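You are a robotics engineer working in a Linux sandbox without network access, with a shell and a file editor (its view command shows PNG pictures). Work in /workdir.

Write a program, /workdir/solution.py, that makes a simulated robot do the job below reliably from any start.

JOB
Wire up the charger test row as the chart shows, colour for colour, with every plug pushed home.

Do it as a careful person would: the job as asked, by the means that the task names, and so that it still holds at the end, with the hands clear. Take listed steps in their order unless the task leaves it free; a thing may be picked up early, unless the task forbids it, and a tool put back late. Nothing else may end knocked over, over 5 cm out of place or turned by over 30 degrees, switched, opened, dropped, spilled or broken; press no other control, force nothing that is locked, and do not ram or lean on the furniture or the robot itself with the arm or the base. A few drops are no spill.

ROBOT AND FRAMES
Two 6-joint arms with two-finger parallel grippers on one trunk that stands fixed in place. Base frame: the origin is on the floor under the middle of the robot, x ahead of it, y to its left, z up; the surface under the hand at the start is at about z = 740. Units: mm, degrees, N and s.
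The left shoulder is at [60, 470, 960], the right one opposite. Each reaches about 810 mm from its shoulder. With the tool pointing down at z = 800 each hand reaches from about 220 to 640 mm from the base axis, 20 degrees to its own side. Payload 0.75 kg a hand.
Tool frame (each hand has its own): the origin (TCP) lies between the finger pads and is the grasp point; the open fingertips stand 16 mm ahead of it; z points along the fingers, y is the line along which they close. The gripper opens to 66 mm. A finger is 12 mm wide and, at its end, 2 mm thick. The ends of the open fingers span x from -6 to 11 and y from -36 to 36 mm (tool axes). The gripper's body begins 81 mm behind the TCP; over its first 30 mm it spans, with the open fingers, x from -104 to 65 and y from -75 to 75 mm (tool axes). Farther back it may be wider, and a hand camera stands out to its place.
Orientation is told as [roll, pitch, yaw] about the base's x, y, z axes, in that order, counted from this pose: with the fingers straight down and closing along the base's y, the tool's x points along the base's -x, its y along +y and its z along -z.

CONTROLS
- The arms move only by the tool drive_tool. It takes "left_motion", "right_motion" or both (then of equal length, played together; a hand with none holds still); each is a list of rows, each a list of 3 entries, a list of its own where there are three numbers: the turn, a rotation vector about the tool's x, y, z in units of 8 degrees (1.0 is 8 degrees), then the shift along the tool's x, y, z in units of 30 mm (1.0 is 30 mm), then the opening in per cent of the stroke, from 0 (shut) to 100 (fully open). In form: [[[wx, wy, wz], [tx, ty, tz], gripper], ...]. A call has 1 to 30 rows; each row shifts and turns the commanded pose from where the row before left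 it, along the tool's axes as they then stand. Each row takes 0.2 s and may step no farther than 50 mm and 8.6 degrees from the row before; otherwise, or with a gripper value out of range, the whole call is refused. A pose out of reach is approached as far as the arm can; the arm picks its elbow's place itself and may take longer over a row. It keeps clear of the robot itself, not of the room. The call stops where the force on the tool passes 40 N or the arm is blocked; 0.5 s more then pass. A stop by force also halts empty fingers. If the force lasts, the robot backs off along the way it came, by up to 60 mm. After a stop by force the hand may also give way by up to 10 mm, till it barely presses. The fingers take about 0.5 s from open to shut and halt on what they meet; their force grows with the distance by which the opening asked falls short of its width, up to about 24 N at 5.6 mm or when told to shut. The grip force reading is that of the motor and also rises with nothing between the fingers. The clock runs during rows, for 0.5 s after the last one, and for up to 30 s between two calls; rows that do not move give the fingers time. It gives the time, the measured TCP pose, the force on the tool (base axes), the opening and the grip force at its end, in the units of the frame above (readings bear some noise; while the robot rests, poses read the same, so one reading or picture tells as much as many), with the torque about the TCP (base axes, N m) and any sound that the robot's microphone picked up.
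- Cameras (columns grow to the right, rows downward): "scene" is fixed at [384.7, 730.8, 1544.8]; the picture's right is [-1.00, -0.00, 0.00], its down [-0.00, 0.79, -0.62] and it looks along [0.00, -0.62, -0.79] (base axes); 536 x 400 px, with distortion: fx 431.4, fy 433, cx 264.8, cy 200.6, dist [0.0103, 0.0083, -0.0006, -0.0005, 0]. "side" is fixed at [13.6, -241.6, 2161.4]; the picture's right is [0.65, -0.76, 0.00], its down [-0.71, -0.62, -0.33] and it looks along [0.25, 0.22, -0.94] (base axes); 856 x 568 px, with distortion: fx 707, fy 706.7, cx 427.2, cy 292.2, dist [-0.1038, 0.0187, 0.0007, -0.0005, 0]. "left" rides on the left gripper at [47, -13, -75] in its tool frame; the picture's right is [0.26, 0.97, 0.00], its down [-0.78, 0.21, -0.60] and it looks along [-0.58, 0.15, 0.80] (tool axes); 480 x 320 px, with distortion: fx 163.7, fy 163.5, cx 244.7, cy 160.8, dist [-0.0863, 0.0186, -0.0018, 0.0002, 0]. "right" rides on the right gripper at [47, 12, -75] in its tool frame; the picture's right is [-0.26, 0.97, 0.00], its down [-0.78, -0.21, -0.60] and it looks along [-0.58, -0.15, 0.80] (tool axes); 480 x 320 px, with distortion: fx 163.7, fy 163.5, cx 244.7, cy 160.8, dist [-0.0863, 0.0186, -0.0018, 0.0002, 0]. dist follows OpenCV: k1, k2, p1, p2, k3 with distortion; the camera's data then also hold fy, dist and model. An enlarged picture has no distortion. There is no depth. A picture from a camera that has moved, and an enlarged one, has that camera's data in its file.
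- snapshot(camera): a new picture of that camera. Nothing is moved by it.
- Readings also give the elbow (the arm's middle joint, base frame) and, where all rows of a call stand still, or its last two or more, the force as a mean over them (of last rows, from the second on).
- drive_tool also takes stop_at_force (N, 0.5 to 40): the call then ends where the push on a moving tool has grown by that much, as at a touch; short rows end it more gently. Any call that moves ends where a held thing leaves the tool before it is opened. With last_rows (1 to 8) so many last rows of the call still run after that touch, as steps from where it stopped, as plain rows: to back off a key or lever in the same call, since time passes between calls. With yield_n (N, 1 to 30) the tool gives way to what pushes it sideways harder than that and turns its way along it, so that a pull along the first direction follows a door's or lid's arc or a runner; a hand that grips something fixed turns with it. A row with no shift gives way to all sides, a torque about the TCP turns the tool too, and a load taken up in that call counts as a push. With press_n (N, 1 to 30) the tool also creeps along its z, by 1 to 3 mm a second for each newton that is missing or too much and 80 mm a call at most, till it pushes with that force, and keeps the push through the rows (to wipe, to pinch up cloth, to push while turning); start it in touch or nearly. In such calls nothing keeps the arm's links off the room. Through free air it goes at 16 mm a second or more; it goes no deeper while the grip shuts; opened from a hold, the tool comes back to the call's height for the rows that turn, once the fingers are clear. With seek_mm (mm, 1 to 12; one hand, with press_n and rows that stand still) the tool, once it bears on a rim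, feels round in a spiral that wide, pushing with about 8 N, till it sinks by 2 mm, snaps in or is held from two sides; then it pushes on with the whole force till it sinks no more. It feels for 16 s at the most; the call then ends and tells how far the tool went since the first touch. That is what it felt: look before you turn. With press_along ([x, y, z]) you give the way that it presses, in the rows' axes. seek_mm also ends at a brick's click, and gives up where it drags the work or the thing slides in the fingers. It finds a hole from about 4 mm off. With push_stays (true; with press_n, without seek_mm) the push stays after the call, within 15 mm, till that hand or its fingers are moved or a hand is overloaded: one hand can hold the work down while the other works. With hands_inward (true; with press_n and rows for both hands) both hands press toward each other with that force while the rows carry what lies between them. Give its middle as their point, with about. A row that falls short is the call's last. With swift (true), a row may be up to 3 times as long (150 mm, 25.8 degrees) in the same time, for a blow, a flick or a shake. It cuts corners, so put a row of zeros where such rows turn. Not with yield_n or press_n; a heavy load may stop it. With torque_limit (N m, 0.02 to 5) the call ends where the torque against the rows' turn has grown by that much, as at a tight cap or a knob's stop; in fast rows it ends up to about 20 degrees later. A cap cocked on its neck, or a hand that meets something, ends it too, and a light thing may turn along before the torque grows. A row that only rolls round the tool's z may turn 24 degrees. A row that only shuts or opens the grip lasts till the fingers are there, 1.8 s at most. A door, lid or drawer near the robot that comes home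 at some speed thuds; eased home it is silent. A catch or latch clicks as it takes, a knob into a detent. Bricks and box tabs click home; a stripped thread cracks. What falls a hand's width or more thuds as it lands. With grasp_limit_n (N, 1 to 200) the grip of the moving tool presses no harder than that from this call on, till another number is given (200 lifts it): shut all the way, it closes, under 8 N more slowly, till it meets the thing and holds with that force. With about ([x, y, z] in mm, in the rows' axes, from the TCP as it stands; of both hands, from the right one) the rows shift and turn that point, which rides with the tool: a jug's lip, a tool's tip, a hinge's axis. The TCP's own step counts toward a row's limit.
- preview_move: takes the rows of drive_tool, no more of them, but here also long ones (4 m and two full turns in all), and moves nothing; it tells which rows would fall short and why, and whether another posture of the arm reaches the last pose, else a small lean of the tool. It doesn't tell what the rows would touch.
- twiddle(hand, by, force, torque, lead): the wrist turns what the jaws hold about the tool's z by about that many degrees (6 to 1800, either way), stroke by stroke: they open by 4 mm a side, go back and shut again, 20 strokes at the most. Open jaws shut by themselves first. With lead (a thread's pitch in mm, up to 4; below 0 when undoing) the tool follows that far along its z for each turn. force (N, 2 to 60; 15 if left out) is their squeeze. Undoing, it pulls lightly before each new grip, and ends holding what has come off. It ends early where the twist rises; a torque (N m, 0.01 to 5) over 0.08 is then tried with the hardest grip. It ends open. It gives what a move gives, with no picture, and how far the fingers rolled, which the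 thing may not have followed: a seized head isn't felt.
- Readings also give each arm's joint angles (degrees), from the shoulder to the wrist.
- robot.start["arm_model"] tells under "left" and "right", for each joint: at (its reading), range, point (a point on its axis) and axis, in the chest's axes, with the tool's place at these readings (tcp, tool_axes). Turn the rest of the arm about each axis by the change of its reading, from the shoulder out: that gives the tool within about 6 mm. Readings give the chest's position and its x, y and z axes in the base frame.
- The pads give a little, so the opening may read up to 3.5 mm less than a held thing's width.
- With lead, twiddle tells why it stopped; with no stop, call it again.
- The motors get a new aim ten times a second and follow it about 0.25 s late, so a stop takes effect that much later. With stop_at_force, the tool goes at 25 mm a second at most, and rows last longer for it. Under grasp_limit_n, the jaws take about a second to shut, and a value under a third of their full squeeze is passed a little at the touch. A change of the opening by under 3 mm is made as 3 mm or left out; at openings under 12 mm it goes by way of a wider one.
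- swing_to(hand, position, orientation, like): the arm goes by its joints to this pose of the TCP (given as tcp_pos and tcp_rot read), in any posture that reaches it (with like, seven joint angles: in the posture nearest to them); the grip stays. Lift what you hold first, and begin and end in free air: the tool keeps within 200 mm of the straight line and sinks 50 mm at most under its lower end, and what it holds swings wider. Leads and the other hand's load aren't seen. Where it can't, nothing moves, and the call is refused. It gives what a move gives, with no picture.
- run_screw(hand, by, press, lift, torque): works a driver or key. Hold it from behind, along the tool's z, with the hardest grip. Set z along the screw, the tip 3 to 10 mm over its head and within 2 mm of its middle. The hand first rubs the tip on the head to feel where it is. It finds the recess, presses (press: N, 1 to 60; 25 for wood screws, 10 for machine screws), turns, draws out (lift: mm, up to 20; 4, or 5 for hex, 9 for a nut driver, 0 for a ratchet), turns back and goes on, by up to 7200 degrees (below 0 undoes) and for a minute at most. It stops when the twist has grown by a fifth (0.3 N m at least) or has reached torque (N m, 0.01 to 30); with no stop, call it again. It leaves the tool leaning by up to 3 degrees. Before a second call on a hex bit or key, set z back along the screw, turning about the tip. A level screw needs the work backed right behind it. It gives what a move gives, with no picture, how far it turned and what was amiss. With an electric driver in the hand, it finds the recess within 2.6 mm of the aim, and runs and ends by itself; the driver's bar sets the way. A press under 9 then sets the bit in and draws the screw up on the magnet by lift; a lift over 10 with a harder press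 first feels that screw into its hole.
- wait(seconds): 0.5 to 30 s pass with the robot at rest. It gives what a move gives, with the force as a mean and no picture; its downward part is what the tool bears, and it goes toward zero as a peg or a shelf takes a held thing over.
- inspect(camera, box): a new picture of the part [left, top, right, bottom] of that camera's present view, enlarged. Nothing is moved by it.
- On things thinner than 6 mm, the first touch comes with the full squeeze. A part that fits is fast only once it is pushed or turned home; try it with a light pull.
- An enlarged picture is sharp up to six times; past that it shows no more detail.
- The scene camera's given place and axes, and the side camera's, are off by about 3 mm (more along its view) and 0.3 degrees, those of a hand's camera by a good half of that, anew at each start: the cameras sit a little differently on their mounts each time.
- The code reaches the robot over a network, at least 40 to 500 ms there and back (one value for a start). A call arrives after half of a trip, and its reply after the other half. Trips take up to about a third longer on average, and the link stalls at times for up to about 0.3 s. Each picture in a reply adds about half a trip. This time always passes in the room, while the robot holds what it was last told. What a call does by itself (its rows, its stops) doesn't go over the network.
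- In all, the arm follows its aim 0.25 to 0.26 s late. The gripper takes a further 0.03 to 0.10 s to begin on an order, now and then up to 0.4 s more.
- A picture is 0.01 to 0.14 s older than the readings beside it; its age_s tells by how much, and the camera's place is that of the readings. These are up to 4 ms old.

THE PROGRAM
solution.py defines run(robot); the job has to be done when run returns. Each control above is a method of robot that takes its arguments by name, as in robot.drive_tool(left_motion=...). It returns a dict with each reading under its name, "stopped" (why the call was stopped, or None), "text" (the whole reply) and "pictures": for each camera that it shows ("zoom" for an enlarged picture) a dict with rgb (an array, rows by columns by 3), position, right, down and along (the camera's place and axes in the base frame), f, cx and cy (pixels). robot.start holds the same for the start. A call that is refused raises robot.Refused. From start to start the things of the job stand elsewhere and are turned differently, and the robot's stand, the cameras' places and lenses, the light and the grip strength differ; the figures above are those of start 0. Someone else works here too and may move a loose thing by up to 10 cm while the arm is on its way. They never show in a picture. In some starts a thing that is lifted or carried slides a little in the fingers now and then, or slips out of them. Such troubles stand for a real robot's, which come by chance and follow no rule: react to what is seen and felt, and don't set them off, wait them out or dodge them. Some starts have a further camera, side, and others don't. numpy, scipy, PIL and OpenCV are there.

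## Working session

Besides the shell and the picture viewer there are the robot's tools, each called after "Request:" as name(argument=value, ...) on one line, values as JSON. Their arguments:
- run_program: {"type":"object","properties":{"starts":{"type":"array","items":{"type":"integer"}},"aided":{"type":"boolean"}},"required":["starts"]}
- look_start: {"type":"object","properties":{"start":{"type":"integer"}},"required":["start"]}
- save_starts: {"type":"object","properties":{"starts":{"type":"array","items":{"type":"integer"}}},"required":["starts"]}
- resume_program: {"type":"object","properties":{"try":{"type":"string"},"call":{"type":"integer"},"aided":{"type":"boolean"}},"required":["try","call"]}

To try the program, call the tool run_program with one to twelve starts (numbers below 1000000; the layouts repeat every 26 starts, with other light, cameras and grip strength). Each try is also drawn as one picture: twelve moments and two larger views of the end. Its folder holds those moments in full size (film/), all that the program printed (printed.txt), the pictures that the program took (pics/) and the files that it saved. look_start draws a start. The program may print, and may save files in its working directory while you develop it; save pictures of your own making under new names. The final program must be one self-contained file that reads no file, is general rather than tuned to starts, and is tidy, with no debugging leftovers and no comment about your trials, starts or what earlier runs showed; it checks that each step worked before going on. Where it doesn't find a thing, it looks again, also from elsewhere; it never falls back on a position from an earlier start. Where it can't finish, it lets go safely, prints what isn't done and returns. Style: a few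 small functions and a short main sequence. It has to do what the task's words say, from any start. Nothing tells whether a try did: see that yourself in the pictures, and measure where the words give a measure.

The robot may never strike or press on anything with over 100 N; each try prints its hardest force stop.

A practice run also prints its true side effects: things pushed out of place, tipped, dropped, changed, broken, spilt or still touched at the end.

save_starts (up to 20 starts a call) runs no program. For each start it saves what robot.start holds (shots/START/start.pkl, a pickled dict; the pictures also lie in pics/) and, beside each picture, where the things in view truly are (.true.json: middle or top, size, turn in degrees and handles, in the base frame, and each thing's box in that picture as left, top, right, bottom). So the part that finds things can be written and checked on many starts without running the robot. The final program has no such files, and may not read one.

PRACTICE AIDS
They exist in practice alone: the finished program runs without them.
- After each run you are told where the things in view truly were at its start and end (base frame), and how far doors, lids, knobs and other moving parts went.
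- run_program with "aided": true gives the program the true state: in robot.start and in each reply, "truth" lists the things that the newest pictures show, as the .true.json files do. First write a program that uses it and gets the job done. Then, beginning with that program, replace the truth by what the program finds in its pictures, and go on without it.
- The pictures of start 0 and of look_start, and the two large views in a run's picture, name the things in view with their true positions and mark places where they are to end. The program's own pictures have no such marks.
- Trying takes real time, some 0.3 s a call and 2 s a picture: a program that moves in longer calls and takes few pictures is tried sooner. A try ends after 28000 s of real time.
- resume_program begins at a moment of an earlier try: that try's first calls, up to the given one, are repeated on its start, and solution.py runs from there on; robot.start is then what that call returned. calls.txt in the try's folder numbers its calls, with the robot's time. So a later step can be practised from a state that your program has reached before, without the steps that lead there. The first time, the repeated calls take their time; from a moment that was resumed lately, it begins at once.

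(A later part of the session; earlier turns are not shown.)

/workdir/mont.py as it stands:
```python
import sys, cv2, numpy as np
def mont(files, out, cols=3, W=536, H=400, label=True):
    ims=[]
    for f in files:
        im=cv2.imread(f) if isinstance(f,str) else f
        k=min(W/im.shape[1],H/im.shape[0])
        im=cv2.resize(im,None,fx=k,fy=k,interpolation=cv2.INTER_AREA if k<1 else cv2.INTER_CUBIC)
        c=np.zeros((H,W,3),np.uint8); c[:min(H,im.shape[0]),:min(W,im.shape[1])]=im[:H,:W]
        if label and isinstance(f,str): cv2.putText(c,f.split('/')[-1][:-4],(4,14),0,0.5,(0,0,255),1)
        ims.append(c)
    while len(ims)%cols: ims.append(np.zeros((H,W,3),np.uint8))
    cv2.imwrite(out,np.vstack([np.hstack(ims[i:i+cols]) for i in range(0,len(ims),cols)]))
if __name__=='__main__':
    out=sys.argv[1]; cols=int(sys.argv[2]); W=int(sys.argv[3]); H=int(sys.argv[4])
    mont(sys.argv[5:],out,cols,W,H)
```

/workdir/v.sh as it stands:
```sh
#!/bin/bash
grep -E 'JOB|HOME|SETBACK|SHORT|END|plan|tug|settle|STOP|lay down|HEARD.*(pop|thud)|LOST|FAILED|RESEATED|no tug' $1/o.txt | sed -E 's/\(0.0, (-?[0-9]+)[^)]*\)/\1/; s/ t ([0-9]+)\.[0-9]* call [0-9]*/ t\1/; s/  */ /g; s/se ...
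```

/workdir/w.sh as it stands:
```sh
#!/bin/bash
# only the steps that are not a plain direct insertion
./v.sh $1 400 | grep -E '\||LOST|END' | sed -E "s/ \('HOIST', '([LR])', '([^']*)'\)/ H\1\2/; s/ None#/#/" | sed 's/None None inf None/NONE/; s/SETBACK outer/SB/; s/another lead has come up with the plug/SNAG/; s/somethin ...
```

View /workdir/m.png

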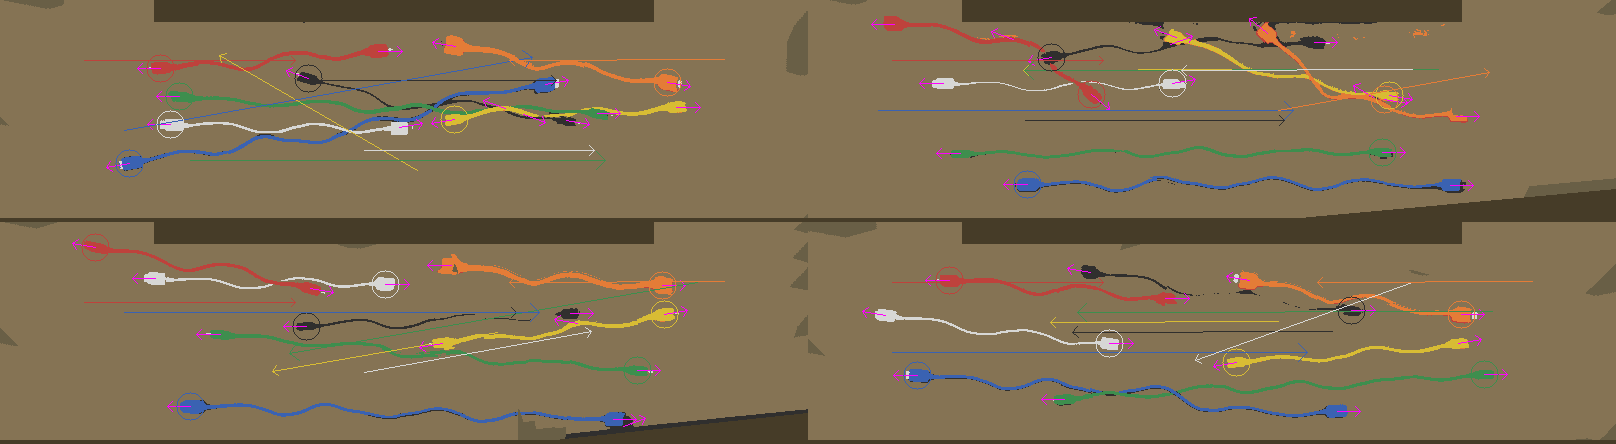

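Request:
run_program(starts=[22,58,48,32,26,28,30,31,34,35,36,38])

```text
start 22: the program ran to its end; ended at 2150 s after 1349 calls; force stops 2, the hardest at 40 N; side effects: none; picture: runs/035_start22/film.png
truly, at the start (base frame, mm): red lead middle [542.0, 280.0, 743.0]; red plug middle [546.0, 443.0, 746.0], turned -2.0 degrees; red plug middle [537.0, 117.0, 746.0], turned 178.0 degrees; yellow lead middle [416.0, -151.0, 745.0]; yellow plug middle [423.0, 16.0, 747.0], turned 3.0 degrees; yellow plug middle [407.0, -319.0, 746.0], turned 178.0 degrees; green lead middle [452.0, 107.0, 746.0]; green plug middle [499.0, 418.0, 746.0], turned -10.0 degrees; green plug middle [408.0, -202.0, 747.0], turned 165.0 degrees; black lead middle [451.0, 39.0, 744.0]; black plug middle [508.0, 227.0, 746.0], turned -23.0 degrees; black plug middle [402.0, -153.0, 748.0], turned 164.0 degrees; blue lead middle [431.0, 187.0, 743.0]; blue plug middle [410.0, 501.0, 746.0], turned 4.0 degrees; blue plug middle [460.0, -124.0, 746.0], turned 179.0 degrees; white lead middle [437.0, 266.0, 744.0]
truly, at the end (base frame, mm): red lead middle [513.0, 369.0, 758.0]; red plug middle [589.0, 295.0, 773.0], turned -96.0 degrees; red plug middle [602.0, 419.0, 770.0], turned -96.0 degrees; yellow lead middle [495.0, 176.0, 757.0]; yellow plug middle [569.0, 102.0, 770.0], turned -95.0 degrees; green lead middle [437.0, 11.0, 751.0]; green plug middle [536.0, -214.0, 769.0], turned -96.0 degrees; green plug middle [580.0, 215.0, 774.0], turned -96.0 degrees; black lead middle [474.0, 89.0, 755.0]; black plug middle [577.0, 175.0, 774.0], turned -95.0 degrees; black plug middle [556.0, -23.0, 774.0], turned -99.0 degrees; blue lead middle [455.0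, 158.0, 761.0]; blue plug middle [551.0, -64.0, 774.0], turned -96.0 degrees; blue plug middle [596.0, 365.0, 808.0], turned -95.0 degrees; white lead middle [476.0, -15.0, 771.0]; white plug middle [547.0, -103.0, 774.0], turned -96.0 degrees

start 58: the program ran to its end; ended at 3920 s after 2000 calls; force stops 12, the hardest at 40 N; side effects: none; picture: runs/035_start58/film.png
truly, at the start (base frame, mm): red lead middle [477.0, 196.0, 743.0]; red plug middle [524.0, 350.0, 746.0], turned -10.0 degrees; red plug middle [386.0, 65.0, 746.0], turned 133.0 degrees; yellow lead middle [391.0, -219.0, 744.0]; yellow plug middle [458.0, -65.0, 749.0], turned -26.0 degrees; yellow plug middle [338.0, -378.0, 746.0], turned 165.0 degrees; green lead middle [287.0, -46.0, 742.0]; green plug middle [319.0, 268.0, 746.0], turned -6.0 degrees; green plug middle [256.0, -360.0, 746.0], turned 174.0 degrees; black lead middle [447.0, -79.0, 743.0]; black plug middle [447.0, 119.0, 750.0], turned 5.0 degrees; black plug middle [429.0, -276.0, 746.0], turned 172.0 degrees; blue lead middle [230.0, -144.0, 742.0]; blue plug middle [263.0, 170.0, 746.0], turned -6.0 degrees; blue plug middle [198.0, -457.0, 746.0], turned 174.0 degrees; white lead middle [406.0, 113.0, 743.0]
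truly, at the end (base frame, mm): red lead middle [412.0, 146.0, 773.0]; red plug middle [502.0, 219.0, 770.0], turned -94.0 degrees; red plug middle [489.0, 94.0, 774.0], turned -93.0 degrees; yellow lead middle [394.0, -12.0, 758.0]; yellow plug middle [469.0, -97.0, 770.0], turned -96.0 degrees; yellow plug middle [485.0, 55.0, 774.0], turned -95.0 degrees; green lead middle [335.0, -186.0, 751.0]; green plug middle [481.0, 15.0, 774.0], turned -96.0 degrees; green plug middle [436.0, -413.0, 770.0], turned -97.0 degrees; black lead middle [398.0, -121.0, 766.0]; black plug middle [455.0, -224.0, 775.0], turned -95.0 degrees; black plug middle [477.0, -25.0, 774.0], turned 86.0 degrees; blue lead middle [353.0, -36.0, 763.0]; blue plug middle [451.0, -263.0, 774.0], turned -97.0 degrees; blue plug middle [496.0, 165.0, 808.0], turned -95.0 degrees; white lead middle [375.0, -215.0, 771.0]

start 48: the program ran to its end; ended at 2715 s after 1418 calls; force stops 2, the hardest at 40 N; side effects: none; picture: runs/035_start48/film.png
truly, at the start (base frame, mm): red lead middle [542.0, 280.0, 743.0]; red plug middle [546.0, 443.0, 746.0], turned -2.0 degrees; red plug middle [537.0, 117.0, 746.0], turned 178.0 degrees; yellow lead middle [416.0, -151.0, 745.0]; yellow plug middle [423.0, 16.0, 747.0], turned 3.0 degrees; yellow plug middle [407.0, -319.0, 746.0], turned 178.0 degrees; green lead middle [452.0, 107.0, 746.0]; green plug middle [499.0, 418.0, 746.0], turned -10.0 degrees; green plug middle [408.0, -202.0, 747.0], turned 165.0 degrees; black lead middle [451.0, 39.0, 744.0]; black plug middle [508.0, 227.0, 746.0], turned -23.0 degrees; black plug middle [402.0, -153.0, 748.0], turned 164.0 degrees; blue lead middle [431.0, 187.0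, 743.0]; blue plug middle [410.0, 501.0, 746.0], turned 4.0 degrees; blue plug middle [460.0, -124.0, 746.0], turned 179.0 degrees; white lead middle [437.0, 266.0, 744.0]
truly, at the end (base frame, mm): red lead middle [508.0, 367.0, 768.0]; red plug middle [587.0, 295.0, 774.0], turned -96.0 degrees; red plug middle [601.0, 419.0, 771.0], turned -95.0 degrees; yellow lead middle [496.0, 183.0, 756.0]; yellow plug middle [569.0, 102.0, 770.0], turned -95.0 degrees; yellow plug middle [585.0, 255.0, 774.0], turned -95.0 degrees; green lead middle [439.0, 15.0, 749.0]; green plug middle [536.0, -213.0, 770.0], turned -97.0 degrees; green plug middle [581.0, 215.0, 774.0], turned -95.0 degrees; black lead middle [503.0, 67.0, 758.0]; black plug middle [577.0, 175.0, 774.0], turned -95.0 degrees; black plug middle [556.0, -23.0, 774.0], turned 81.0 degrees; blue lead middle [453.0, 161.0, 761.0]; blue plug middle [551.0, -64.0, 774.0], turned -96.0 degrees; blue plug middle [596.0, 365.0, 807.0], turned -93.0 degrees; white lead middle [476.0, -16.0, 770.0]

start 32: the program ran to its end; ended at 3101 s after 1721 calls; force stops 0; side effects: none; picture: runs/035_start32/film.png
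truly, at the start (base frame, mm): red lead middle [477.0, 195.0, 743.0]; red plug middle [525.0, 349.0, 746.0], turned -10.0 degrees; red plug middle [386.0, 64.0, 746.0], turned 133.0 degrees; yellow lead middle [391.0, -219.0, 744.0]; yellow plug middle [458.0, -65.0, 749.0], turned -26.0 degrees; yellow plug middle [338.0, -378.0, 746.0], turned 165.0 degrees; green lead middle [287.0, -46.0, 742.0]; green plug middle [319.0, 268.0, 746.0], turned -6.0 degrees; green plug middle [256.0, -360.0, 746.0], turned 174.0 degrees; black lead middle [447.0, -79.0, 743.0]; black plug middle [447.0, 118.0, 750.0], turned 5.0 degrees; black plug middle [429.0, -277.0, 746.0], turned 172.0 degrees; blue lead middle [230.0, -144.0, 742.0]; blue plug middle [263.0, 170.0, 746.0], turned -6.0 degrees; blue plug middle [197.0, -458.0, 746.0], turned 174.0 degrees; white lead middle [406.0, 113.0, 743.0]
truly, at the end (base frame, mm): red lead middle [413.0, 169.0, 757.0]; red plug middle [502.0, 219.0, 770.0], turned -96.0 degrees; red plug middle [489.0, 95.0, 774.0], turned -96.0 degrees; yellow lead middle [401.0, 4.0, 761.0]; yellow plug middle [468.0, -97.0, 770.0], turned -98.0 degrees; yellow plug middle [485.0, 55.0, 775.0], turned -96.0 degrees; green lead middle [377.0, -216.0, 759.0]; green plug middle [436.0, -413.0, 769.0], turned 93.0 degrees; green plug middle [480.0, 14.0, 774.0], turned -93.0 degrees; black lead middle [373.0, -113.0, 757.0]; black plug middle [456.0, -223.0, 774.0], turned -97.0 degrees; black plug middle [476.0, -25.0, 774.0], turned -97.0 degrees; blue lead middle [353.0, -39.0, 761.0]; blue plug middle [496.0, 165.0, 807.0], turned -95.0 degrees; blue plug middle [451.0, -263.0, 774.0], turned -97.0 degrees; white lead middle [376.0, -215.0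, 768.0]

start 26: the program ran to its end; ended at 2171 s after 1337 calls; force stops 6, the hardest at 40 N; side effects: none; picture: runs/035_start26/film.png
truly, at the start (base frame, mm): red lead middle [474.0, 213.0, 743.0]; red plug middle [488.0, 375.0, 746.0], turned -5.0 degrees; red plug middle [459.0, 50.0, 746.0], turned 175.0 degrees; yellow lead middle [306.0, -99.0, 743.0]; yellow plug middle [274.0, 66.0, 746.0], turned 13.0 degrees; yellow plug middle [325.0, -266.0, 746.0], turned -176.0 degrees; green lead middle [345.0, -122.0, 742.0]; green plug middle [332.0, 194.0, 746.0], turned 2.0 degrees; green plug middle [358.0, -437.0, 746.0], turned -178.0 degrees; black lead middle [440.0, -62.0, 743.0]; black plug middle [418.0, 134.0, 746.0], turned 5.0 degrees; black plug middle [493.0, -252.0, 746.0], turned -157.0 degrees; blue lead middle [303.0, 128.0, 742.0]; blue plug middle [340.0, 442.0, 746.0], turned -7.0 degrees; blue plug middle [267.0, -185.0, 746.0], turned 173.0 degrees; white lead middle [355.0, 158.0, 744.0]
truly, at the end (base frame, mm): red lead middle [463.0, 269.0, 756.0]; red plug middle [539.0, 194.0, 773.0], turned -95.0 degrees; red plug middle [552.0, 319.0, 770.0], turned -96.0 degrees; yellow lead middle [442.0, 79.0, 757.0]; yellow plug middle [519.0, 3.0, 770.0], turned -96.0 degrees; yellow plug middle [535.0, 155.0, 774.0], turned -95.0 degrees; green lead middle [384.0, -90.0, 751.0]; green plug middle [531.0, 115.0, 773.0], turned -95.0 degrees; green plug middle [486.0, -313.0, 770.0], turned -97.0 degrees; black lead middle [422.0, -18.0, 756.0]; black plug middle [527.0, 75.0, 774.0], turned -96.0 degrees; black plug middle [506.0, -124.0, 774.0], turned -96.0 degrees; blue lead middle [402.0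, 63.0, 762.0]; blue plug middle [546.0, 264.0, 808.0], turned -93.0 degrees; blue plug middle [501.0, -163.0, 774.0], turned -97.0 degrees; white lead middle [425.0, -114.0, 770.0]

start 28: the program ran to its end; ended at 2601 s after 1634 calls; force stops 1, the hardest at 40 N; side effects: none; picture: runs/035_start28/film.png
truly, at the start (base frame, mm): red lead middle [425.0, 189.0, 743.0]; red plug middle [472.0, 345.0, 746.0], turned -16.0 degrees; red plug middle [386.0, 31.0, 746.0], turned 169.0 degrees; yellow lead middle [260.0, -217.0, 743.0]; yellow plug middle [330.0, -64.0, 746.0], turned -25.0 degrees; yellow plug middle [190.0, -369.0, 746.0], turned 155.0 degrees; green lead middle [371.0, -4.0, 742.0]; green plug middle [419.0, 308.0, 746.0], turned -8.0 degrees; green plug middle [334.0, -318.0, 746.0], turned 172.0 degrees; black lead middle [347.0, -25.0, 743.0]; black plug middle [360.0, 173.0, 746.0], turned -4.0 degrees; black plug middle [334.0, -224.0, 746.0], turned 176.0 degrees; blue lead middle [247.0, 103.0, 742.0]; blue plug middle [282.0, 417.0, 746.0], turned -7.0 degrees; blue plug middle [212.0, -210.0, 746.0], turned 174.0 degrees; white lead middle [315.0, 165.0, 743.0]
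truly, at the end (base frame, mm): red lead middle [412.0, 268.0, 759.0]; red plug middle [502.0, 319.0, 770.0], turned -96.0 degrees; red plug middle [489.0, 194.0, 775.0], turned -95.0 degrees; yellow lead middle [395.0, 87.0, 756.0]; yellow plug middle [485.0, 155.0, 774.0], turned -96.0 degrees; yellow plug middle [469.0, 2.0, 770.0], turned -95.0 degrees; green lead middle [379.0, -63.0, 758.0]; green plug middle [436.0, -313.0, 771.0], turned 83.0 degrees; green plug middle [481.0, 115.0, 775.0], turned -95.0 degrees; black lead middle [373.0, -15.0, 755.0]; black plug middle [456.0, -123.0, 774.0], turned -97.0 degrees; black plug middle [477.0, 75.0, 774.0], turned -96.0 degrees; blue lead middle [353.0, 64.0, 761.0]; blue plug middle [496.0, 265.0, 808.0], turned -94.0 degrees; blue plug middle [451.0, -164.0, 775.0], turned -96.0 degrees; white lead middle [378.0, -121.0, 766.0]

start 30: the program ran to its end; ended at 2049 s after 1299 calls; force stops 0; side effects: none; picture: runs/035_start30/film.png
truly, at the start (base frame, mm): red lead middle [484.0, 133.0, 743.0]; red plug middle [499.0, 295.0, 746.0], turned -7.0 degrees; red plug middle [483.0, -30.0, 746.0], turned -176.0 degrees; yellow lead middle [336.0, -267.0, 744.0]; yellow plug middle [319.0, -100.0, 746.0], turned 6.0 degrees; yellow plug middle [344.0, -435.0, 746.0], turned 179.0 degrees; green lead middle [387.0, 6.0, 742.0]; green plug middle [463.0, 312.0, 746.0], turned -13.0 degrees; green plug middle [312.0, -298.0, 746.0], turned 178.0 degrees; black lead middle [405.0, -23.0, 744.0]; black plug middle [284.0, 129.0, 746.0], turned 48.0 degrees; black plug middle [470.0, -207.0, 746.0], turned -174.0 degrees; blue lead middle [292.0, -54.0, 742.0]; blue plug middle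 [354.0, 255.0, 746.0], turned -11.0 degrees; blue plug middle [230.0, -363.0, 746.0], turned 169.0 degrees; white lead middle [473.0, 262.0, 744.0]
truly, at the end (base frame, mm): red lead middle [463.0, 218.0, 758.0]; red plug middle [539.0, 144.0, 774.0], turned -96.0 degrees; red plug middle [552.0, 269.0, 770.0], turned -96.0 degrees; yellow lead middle [443.0, 38.0, 760.0]; yellow plug middle [535.0, 105.0, 774.0], turned -96.0 degrees; yellow plug middle [519.0, -47.0, 770.0], turned -97.0 degrees; green lead middle [385.0, -141.0, 753.0]; green plug middle [486.0, -364.0, 771.0], turned -96.0 degrees; green plug middle [531.0, 65.0, 774.0], turned -95.0 degrees; black lead middle [423.0, -67.0, 756.0]; black plug middle [506.0, -174.0, 774.0], turned -96.0 degrees; black plug middle [526.0, 25.0, 774.0], turned -94.0 degrees; blue lead middle [404.0, 16.0, 762.0]; blue plug middle [546.0, 215.0, 808.0], turned -95.0 degrees; blue plug middle [501.0, -213.0, 775.0], turned -98.0 degrees; white lead middle [426.0, -166.0, 768.0]

start 31: the program ran to its end; ended at 2092 s after 1363 calls; force stops 0; side effects: none; picture: runs/035_start31/film.png
truly, at the start (base frame, mm): red lead middle [517.0, 317.0, 743.0]; red plug middle [527.0, 479.0, 746.0], turned -4.0 degrees; red plug middle [507.0, 154.0, 746.0], turned 176.0 degrees; yellow lead middle [388.0, -183.0, 743.0]; yellow plug middle [375.0, -15.0, 746.0], turned 4.0 degrees; yellow plug middle [401.0, -350.0, 746.0], turned -176.0 degrees; green lead middle [345.0, 39.0, 742.0]; green plug middle [435.0, 342.0, 746.0], turned -19.0 degrees; green plug middle [268.0, -267.0, 746.0], turned 166.0 degrees; black lead middle [402.0, 35.0, 743.0]; black plug middle [409.0, 234.0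, 746.0], turned -4.0 degrees; black plug middle [398.0, -163.0, 746.0], turned 179.0 degrees; blue lead middle [267.0, 99.0, 742.0]; blue plug middle [310.0, 411.0, 746.0], turned -8.0 degrees; blue plug middle [224.0, -214.0, 746.0], turned 172.0 degrees; white lead middle [405.0, 328.0, 743.0]
truly, at the end (base frame, mm): red lead middle [488.0, 317.0, 766.0]; red plug middle [539.0, 293.0, 774.0], turned -91.0 degrees; red plug middle [552.0, 418.0, 770.0], turned -93.0 degrees; yellow lead middle [443.0, 187.0, 759.0]; yellow plug middle [519.0, 103.0, 770.0], turned -96.0 degrees; yellow plug middle [535.0, 255.0, 774.0], turned -95.0 degrees; green lead middle [385.0, 14.0, 751.0]; green plug middle [531.0, 215.0, 773.0], turned -95.0 degrees; green plug middle [486.0, -213.0, 770.0], turned -97.0 degrees; black lead middle [477.0, 131.0, 763.0]; black plug middle [506.0, -22.0, 774.0], turned -100.0 degrees; black plug middle [527.0, 175.0, 774.0], turned -97.0 degrees; blue lead middle [403.0, 163.0, 762.0]; blue plug middle [546.0, 365.0, 808.0], turned -96.0 degrees; blue plug middle [501.0, -64.0, 774.0], turned -96.0 degrees; white lead middle [426.0, -15.0, 772.0]

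start 34: the program ran to its end; ended at 1758 s after 1050 calls; force stops 0; side effects: none; picture: runs/035_start34/film.png
truly, at the start (base frame, mm): red lead middle [470.0, 149.0, 743.0]; red plug middle [497.0, 310.0, 746.0], turned -8.0 degrees; red plug middle [442.0, -11.0, 746.0], turned 171.0 degrees; yellow lead middle [349.0, -304.0, 743.0]; yellow plug middle [371.0, -137.0, 746.0], turned -7.0 degrees; yellow plug middle [328.0, -471.0, 746.0], turned 173.0 degrees; green lead middle [316.0, -89.0, 742.0]; green plug middle [362.0, 223.0, 746.0], turned -9.0 degrees; green plug middle [264.0, -401.0, 746.0], turned 171.0 degrees; black lead middle [402.0, -14.0, 743.0]; black plug middle [423.0, 183.0, 749.0], turned -6.0 degrees; black plug middle [382.0, -212.0, 746.0], turned 174.0 degrees; blue lead middle [317.0, 94.0, 742.0]; blue plug middle [352.0, 408.0, 746.0], turned -6.0 degrees; blue plug middle [280.0, -219.0, 746.0], turned 172.0 degrees; white lead middle [453.0, 257.0, 743.0]
truly, at the end (base frame, mm): red lead middle [462.0, 218.0, 760.0]; red plug middle [552.0, 269.0, 770.0], turned -95.0 degrees; red plug middle [539.0, 144.0, 774.0], turned -95.0 degrees; yellow lead middle [444.0, 36.0, 757.0]; yellow plug middle [519.0, -48.0, 770.0], turned -94.0 degrees; yellow plug middle [535.0, 105.0, 774.0], turned -95.0 degrees; green lead middle [384.0, -136.0, 751.0]; green plug middle [530.0, 65.0, 774.0], turned -95.0 degrees; green plug middle [485.0, -363.0, 770.0], turned -97.0 degrees; black lead middle [422.0, -64.0, 756.0]; black plug middle [506.0, -174.0, 774.0], turned -97.0 degrees; black plug middle [527.0, 25.0, 774.0], turned -94.0 degrees; blue lead middle [404.0, 13.0, 762.0]; blue plug middle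 [546.0, 215.0, 808.0], turned -95.0 degrees; blue plug middle [501.0, -214.0, 774.0], turned -96.0 degrees; white lead middle [426.0, -166.0, 771.0]

start 35: the program ran to its end; ended at 3217 s after 2072 calls; force stops 5, the hardest at 40 N; side effects: none; picture: runs/035_start35/film.png
truly, at the start (base frame, mm): red lead middle [472.0, 357.0, 743.0]; red plug middle [481.0, 520.0, 746.0], turned -3.0 degrees; red plug middle [464.0, 194.0, 746.0], turned 177.0 degrees; yellow lead middle [355.0, -152.0, 743.0]; yellow plug middle [337.0, 15.0, 746.0], turned 8.0 degrees; yellow plug middle [371.0, -319.0, 746.0], turned -175.0 degrees; green lead middle [339.0, 58.0, 742.0]; green plug middle [328.0, 372.0, 746.0], turned -4.0 degrees; green plug middle [343.0, -257.0, 746.0], turned -179.0 degrees; black lead middle [419.0, 164.0, 743.0]; black plug middle [416.0, 361.0, 746.0], turned 11.0 degrees; black plug middle [397.0, -33.0, 746.0], turned 172.0 degrees; blue lead middle [340.0, 243.0, 743.0]; blue plug middle [397.0, 552.0, 746.0], turned -13.0 degrees; blue plug middle [269.0, -63.0, 746.0], turned 168.0 degrees; white lead middle [421.0, 264.0, 743.0]
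truly, at the end (base frame, mm): red lead middle [461.0, 358.0, 764.0]; red plug middle [539.0, 295.0, 774.0], turned -95.0 degrees; red plug middle [552.0, 419.0, 770.0], turned -96.0 degrees; yellow lead middle [444.0, 188.0, 756.0]; yellow plug middle [535.0, 255.0, 774.0], turned -96.0 degrees; yellow plug middle [519.0, 103.0, 770.0], turned -96.0 degrees; green lead middle [385.0, 14.0, 752.0]; green plug middle [531.0, 215.0, 774.0], turned -95.0 degrees; green plug middle [486.0, -213.0, 770.0], turned -97.0 degrees; black lead middle [423.0, 89.0, 760.0]; black plug middle [527.0, 175.0, 774.0], turned -95.0 degrees; black plug middle [506.0, -23.0, 774.0], turned -96.0 degrees; blue lead middle [406.0, 166.0, 761.0]; blue plug middle [546.0, 365.0, 808.0], turned -94.0 degrees; blue plug middle [501.0, -63.0, 774.0], turned -98.0 degrees; white lead middle [467.0, -54.0, 781.0]

start 36: the program ran to its end; ended at 2367 s after 1522 calls; force stops 3, the hardest at 40 N; side effects: none; picture: runs/035_start36/film.png
truly, at the start (base frame, mm): red lead middle [441.0, 304.0, 743.0]; red plug middle [474.0, 463.0, 746.0], turned -12.0 degrees; red plug middle [408.0, 144.0, 746.0], turned 168.0 degrees; yellow lead middle [254.0, -107.0, 743.0]; yellow plug middle [315.0, 50.0, 746.0], turned -19.0 degrees; yellow plug middle [186.0, -261.0, 746.0], turned 155.0 degrees; green lead middle [332.0, 65.0, 743.0]; green plug middle [409.0, 371.0, 746.0], turned -14.0 degrees; green plug middle [256.0, -241.0, 746.0], turned 166.0 degrees; black lead middle [346.0, 135.0, 743.0]; black plug middle [360.0, 330.0, 746.0], turned -10.0 degrees; black plug middle [328.0, -61.0, 746.0], turned 164.0 degrees; blue lead middle [254.0, 145.0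, 742.0]; blue plug middle [298.0, 457.0, 746.0], turned -8.0 degrees; blue plug middle [209.0, -167.0, 746.0], turned 172.0 degrees; white lead middle [322.0, 352.0, 743.0]
truly, at the end (base frame, mm): red lead middle [418.0, 336.0, 758.0]; red plug middle [489.0, 294.0, 774.0], turned -94.0 degrees; red plug middle [502.0, 418.0, 770.0], turned -94.0 degrees; yellow lead middle [403.0, 204.0, 759.0]; yellow plug middle [469.0, 103.0, 771.0], turned -96.0 degrees; yellow plug middle [485.0, 255.0, 775.0], turned -96.0 degrees; green lead middle [335.0, 10.0, 751.0]; green plug middle [436.0, -213.0, 769.0], turned -97.0 degrees; green plug middle [480.0, 215.0, 775.0], turned -96.0 degrees; black lead middle [372.0, 77.0, 755.0]; black plug middle [477.0, 175.0, 774.0], turned -96.0 degrees; black plug middle [456.0, -24.0, 774.0], turned -96.0 degrees; blue lead middle [353.0, 164.0, 761.0]; blue plug middle [496.0, 365.0, 808.0], turned -96.0 degrees; blue plug middle [451.0, -64.0, 774.0], turned -96.0 degrees; white lead middle [377.0, -29.0, 770.0]

start 38: the program ran to its end; ended at 2018 s after 1318 calls; force stops 1, the hardest at 40 N; side effects: none; picture: runs/035_start38/film.png
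truly, at the start (base frame, mm): red lead middle [503.0, 218.0, 743.0]; red plug middle [502.0, 381.0, 746.0], turned 1.0 degrees; red plug middle [496.0, 55.0, 746.0], turned 174.0 degrees; yellow lead middle [431.0, -208.0, 743.0]; yellow plug middle [439.0, -40.0, 746.0], turned -3.0 degrees; yellow plug middle [423.0, -376.0, 746.0], turned 177.0 degrees; green lead middle [381.0, -96.0, 742.0]; green plug middle [412.0, 218.0, 746.0], turned -6.0 degrees; green plug middle [348.0, -409.0, 746.0], turned 174.0 degrees; black lead middle [520.0, 65.0, 743.0]; black plug middle [567.0, 258.0, 746.0], turned -14.0 degrees; black plug middle [457.0, -122.0, 746.0], turned 161.0 degrees; blue lead middle [385.0, 50.0, 743.0]; blue plug middle [401.0, 366.0, 746.0], turned -3.0 degrees; blue plug middle [395.0, -263.0, 746.0], turned -168.0 degrees; white lead middle [437.0, 293.0, 743.0]
truly, at the end (base frame, mm): red lead middle [513.0, 268.0, 761.0]; red plug middle [589.0, 194.0, 774.0], turned -95.0 degrees; red plug middle [602.0, 319.0, 771.0], turned -96.0 degrees; yellow lead middle [493.0, 89.0, 757.0]; yellow plug middle [585.0, 155.0, 774.0], turned -96.0 degrees; yellow plug middle [568.0, 4.0, 770.0], turned -99.0 degrees; green lead middle [440.0, -85.0, 752.0]; green plug middle [581.0, 115.0, 774.0], turned -95.0 degrees; green plug middle [536.0, -313.0, 770.0], turned -97.0 degrees; black lead middle [475.0, -11.0, 758.0]; black plug middle [556.0, -123.0, 774.0], turned -97.0 degrees; black plug middle [577.0, 75.0, 774.0], turned -96.0 degrees; blue lead middle [456.0, 50.0, 761.0]; blue plug middle [597.0, 265.0, 808.0], turned -96.0 degrees; blue plug middle [551.0, -164.0, 774.0], turned -96.0 degrees; white lead middle [474.0, -117.0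, 773.0]
```

```bash
cd /workdir; grep -H '^END' runs/035*/o.txt | cut -c6-120; python3 ck.py 'runs/035*' last | tail -30; cat ck.py
```

```text
035_start22/o.txt:END 14 {} real 1217.6658704280853
035_start26/o.txt:END 14 {} real 1165.4218926429749
035_start28/o.txt:END 14 {} real 1412.0548400878906
035_start30/o.txt:END 14 {} real 1183.8694987297058
035_start31/o.txt:END 14 {} real 1182.7758412361145
035_start32/o.txt:END 14 {} real 1547.0358412265778
035_start34/o.txt:END 14 {} real 956.9122622013092
035_start35/o.txt:END 14 {} real 1815.7916293144226
035_start36/o.txt:END 14 {} real 1309.824098110199
035_start38/o.txt:END 14 {} real 1164.0262541770935
035_start48/o.txt:END 14 {} real 1403.6088874340057
035_start58/o.txt:END 14 {} real 1808.2931051254272
runs/035_start22/o.txt
runs/035_start26/o.txt
runs/035_start28/o.txt
runs/035_start30/o.txt
runs/035_start31/o.txt
runs/035_start32/o.txt
   ('green', 139) H -1.1
runs/035_start34/o.txt
runs/035_start35/o.txt
runs/035_start36/o.txt
runs/035_start38/o.txt
   ('yellow', 179) H -1.1
runs/035_start48/o.txt
   ('red', 219) H -1.2
   ('red', 346) H -1.0
runs/035_start58/o.txt
import sys,re,glob,numpy as np,collections
for f in sorted(glob.glob(sys.argv[1]+'/o.txt')):
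    h=collections.defaultdict(list)
    for l in open(f):
        m=re.match(r'CHECK (\w+) \(0.0, ([-\d.]+).*\) (\d+) ([\d.]+) \[(.*?)\] \[(.*?)\]',l)
        if m: h[m[1],int(float(m[2]))].append(('%.1f'%float(m[5].split()[0])+('(%d)'%float(m[6].split()[2]) if abs(float(m[6].split()[2]))>3.5 else '')) if int(m[3])>15 and float(m[4])>.45 else 'x')
        m=re.match(r'HOME (\w+) \(0.0, ([-\d.]+)',l)
        if m: h[m[1],int(float(m[2]))].append('H')
    print(f)
    for k,v in h.items():
        if any(x not in 'xH' and float(x.split('(')[0])<-0.95 for x in (v if len(sys.argv)<3 else v[-1:])): print('  ',k,' '.join(v))
```

```bash
cd /workdir && for s in 58 32 35 48; do echo == $s; ./w.sh runs/035_start$s 150 | grep -v 'no tug' ; done
```

```text
== 58
yellow 179 [-113 -263 -100] HR[-75 242 90]#0 t618|ins R cl 0 2|SB SNAG
yellow 179 [-116 -265 -100] HR[-75 242 90]#1 t701|ins R r -5 cl 0 3|tug [-102 -185 66] R 0 by [-20 77 0]
yellow 27 [-84 -75 -60]#0 t937|ins R|settle 0|HOME
black -99 [-48 240 100] HL[-150 -9 -90]#0 t1117|stg L|lay [-140 180 30]
black -99 [-156 172 80]#1 t1273|ins R r -36|settle 0|HOME
black 99 [-89 223 130]#0 t1413|stg R r -14 cl 7 0|SB the plug is not as it was
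black 99 [-86 211 130]#1 t1445|stg L r -13 cl 10 0|tug [-65 2 -84] R 3 by [-60 -103 0]
black 99 [-113 118 80]#2 t1528|ins R cl 7 0|settle -6|SETBACK the plug has shifted in the fingers|lay [-120 -0 -60]
black 99 [-101 36 -20]#3 t1856|stg R r -6 cl 13 12|tug [-155 54 0] R 0 by [-60 0 0]
white -179 [-94 402 80] HL[-150 -126 -90]#0 t2078|stg L|lay [-160 -20 -60]
white -27 [-139 299 70]#0 t2203|stg L cl 13 14|tug [-180 215 54] L 0 by [-0 -100 0]
white -27 [-150 206 70]#1 t2339|ins R|settle 0|HOME
white -179 False#2 t2558|tug [-168 -146 -54] R 0 by [30 -51 0]
white -179 [-116 -228 -60]#3 t2676|ins R|SB SNAG
white -179 [-109 -233 -60]#4 t2747|ins R|settle 0|HOME
green -292 [-198 -260 -90]#0 t2895|stg R|lay [-140 -200 -30]
green -292 [-142 -202 -30]#1 t3024|ins R|settle 1|HOME
blue 292 [-245 274 90]#0 t3283|stg L|lay [-140 240 30]
blue -139 [-140 242 40] HL[-150 -122 -90]#0 t3420|stg L r -9 cl 6 0|lay [-140 0 -30]
blue -139 [-141 0 -30]#1 t3570|ins R cl 0 6|settle -2|HOME
LOST red 219 -2
red 219 [-15 219 2]#1 t3778|ins L cl 3 0|F|F|F|F|F|F|RESEATED
LOST yellow 179 -1
yellow 179 [-14 180 0]#3 t3847|ins L r 20|F|F|F|F|F|F|RESEATED
END 14 {} real 1808
== 32
yellow 179 [-114 -266 -100] HR[-75 242 90]#0 t543|ins R|SB SNAG
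yellow 179 [-114 -266 -100] HR[-75 242 90]#1 t650|ins R|tug [-107 -201 78] R 0 by [0 80 0]
black 99 [-35 -155 -90] HR[-142 203 100]#0 t1000|stg R|lay [-160 40 90]
black 99 [-186 65 100]#1 t1142|stg R cl 8 0|lay [-140 20 30]
black -99 [-27 -243 -90]#0 t1242|NONE r 19|tug [-65 -150 -48] R 0 by [-113 113 0]
white -27 [-98 61 -90] HR[-60 66 90]#0 t1555|stg R cl 8 12|tug [-102 134 84] L 0 by [0 60 0]|POP
LOST yellow 179 False
yellow 179 [-79 218 30]#3 t1628|stg L cl 20 14|tug [-132 189 24] L 0 by [-70 -70 0]
white -179 [-95 429 70] HL[-150 -126 -90]#0 t1797|stg L|lay [-120 0 -60]
white -179 [-153 -282 -90]#1 t2004|stg R cl 12 23|tug [-152 -221 84] R 0 by [0 80 0]
green -292 [-198 -255 -90]#0 t2187|stg R|lay [-100 -280 -30]
green -292 [-183 -303 -170]#1 t2460|stg R|lay [-140 -200 90]
blue 292 [-246 275 90]#0 t2662|stg L|STOP L the|
blue 292 [-248 275 90]#1 t2767|stg L|lay [-140 220 30]
blue -139 [-242 -249 -90]#0 t2955|NONE|tug [-234 -171 78] R 1 by [60 103 0]
END 14 {} real 1547
== 35
white -179 [-159 12 -100] HL[-89 -281 -80]#0 t281|stg L|lay [-120 -160 -60]
white -179 [-122 -160 -60]#1 t365|ins R cl 0 3|F|F|HOME
black -99 [-67 276 80] HL[-52 -183 -80]#0 t792|stg L|lay [-100 -100 -30]
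black 99 [-120 248 120]#0 t882|stg L cl 6 0|SB SNAG
black 99 [-120 254 110]#2 t1029|stg L cl 14 0|tug [-119 18 78] L 1 by [-25 -96 0]
black -99 [-57 -189 -50]#1 t1124|NONE cl 8 13|tug [-92 -161 -42] R 1 by [-60 0 0]|POP
LOST white -179 False
white -179 [-74 -210 -20]#2 t1175|ins R cl 0 3|SB SNAG
white -179 [-72 -216 -30]#3 t1221|ins R r -14 cl 0 3|tug [-114 -41 12] L 1 by [0 80 0]|SB MISS
white -179 [-85 -237 -50]#4 t1254|stg R cl 21 17|tug [-140 -126 84] R 0 by [-40 69 0]
white -179 [-143 -185 -60]#5 t1304|stg R cl 33 19|tug [-135 -5 30] L 0 by [40 69 0]|SB MISS
white -179 [-141 -191 -60]#6 t1339|stg R cl 30 6|SB UNDER
white -27 [-13 -27 0] HR[-75 26 90]#1 t1362|stg R|F|
black -99 [-121 -175 -40] HL[-82 -183 -80]#2 t1428|ins L cl 1 0|SB UNDER
black -99 [-118 -176 -40] HL[-82 -183 -80]#3 t1453|ins L cl 1 0|tug [-176 2 78] L 0 by [30 51 0]
yellow 27 [-192 -78 110] HL[-75 -62 -90]#0 t1527|stg L cl 6 5|SB SNAG
yellow 27 [-183 -78 110] HL[-75 -62 -90]#1 t1597|stg L cl 28 9|tug [-149 -228 -72] R 1 by [-80 -138 0]
yellow 179 [-215 -204 80] HL[-105 382 90]#0 t1672|stg L|lay [-120 360 90]
black -99 [-105 228 80] HL[-82 -183 -80]#4 t1985|stg L cl 39 22|tug [-107 197 -90] L 0 by [-51 -30 0]
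black -99 [-153 199 90] HL[-82 -183 -80]#5 t2082|ins L|F|F|HOME
white -27 [-131 -229 -50] HR[-120 6 90]#2 t2739|stg R cl 12 0|tug [-170 -155 -90] R 1 by [15 57 0]
white -27 [-131 -193 -60] HR[-59 -39 80]#3 t2831|stg R|POP|lay [-100 -40 30]
white -179 [-185 -273 -130]#8 t2998|stg R r 41|lay [-220 -120 90]
white -179 [-259 -132 130]#9 t3052|ins R r 8|HOME
END 14 {} real 1815
== 48
yellow 27 [-148 -74 100] HL[-75 -42 -90]#0 t318|stg L cl 18 14|tug [-138 -345 -90] R 0 by [-40 -69 0]
yellow 27 [-146 -140 90] HL[-75 -42 -90]#1 t428|stg L cl 19 2|lay [-220 20 -90]
yellow 179 [-58 304 50]#0 t552|ins L|F|HOME
black -99 [-219 89 140]#0 t1128|stg L r 5|lay [-120 -60 -90]
black -99 [-118 -51 -80]#1 t1207|ins L r -9|HOME
white -179 [-162 11 -90] HL[-106 -265 -70]#0 t1386|stg L|lay [-140 -60 30]
white -27 [-236 45 110]#0 t1619|ins L|F|HOME
green -292 [-116 331 90] HL[-165 -261 -90]#0 t1766|stg L cl 12 6|lay [-220 -180 -90]
green -292 [-212 -188 -90]#1 t1889|ins R r -13|settle 0|HOME
green 139 [-132 271 90]#0 t2005|stg L r -19 cl 13 0|lay [-140 200 60]
blue -139 [-213 413 90] HL[-56 -193 -80]#0 t2244|stg L|lay [-220 -200 -90] tw -0|SB the hand is held back
END 14 {} real 1403
```

```bash
cd /workdir && ls runs/035_start35 | grep -v '^[df][0-9][0-9][0-9]' | head -20; ls runs/035_start35/film; python3 mont.py m.png 3 640 430 runs/035_start{22,26,28,30,31,32,34,35,36,38,48,58}/end_scene.jpg
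```

```text
calls.txt
end_scene.jpg
end_side.jpg
film
film.png
o.txt
pics
printed.txt
rec.pkl
solution.py
00_0s.png
01_100s.png
02_235s.png
03_434s.png
04_687s.png
05_972s.png
06_1483s.png
07_1801s.png
08_2111s.png
09_2354s.png
10_2860s.png
11_3217s.png
```

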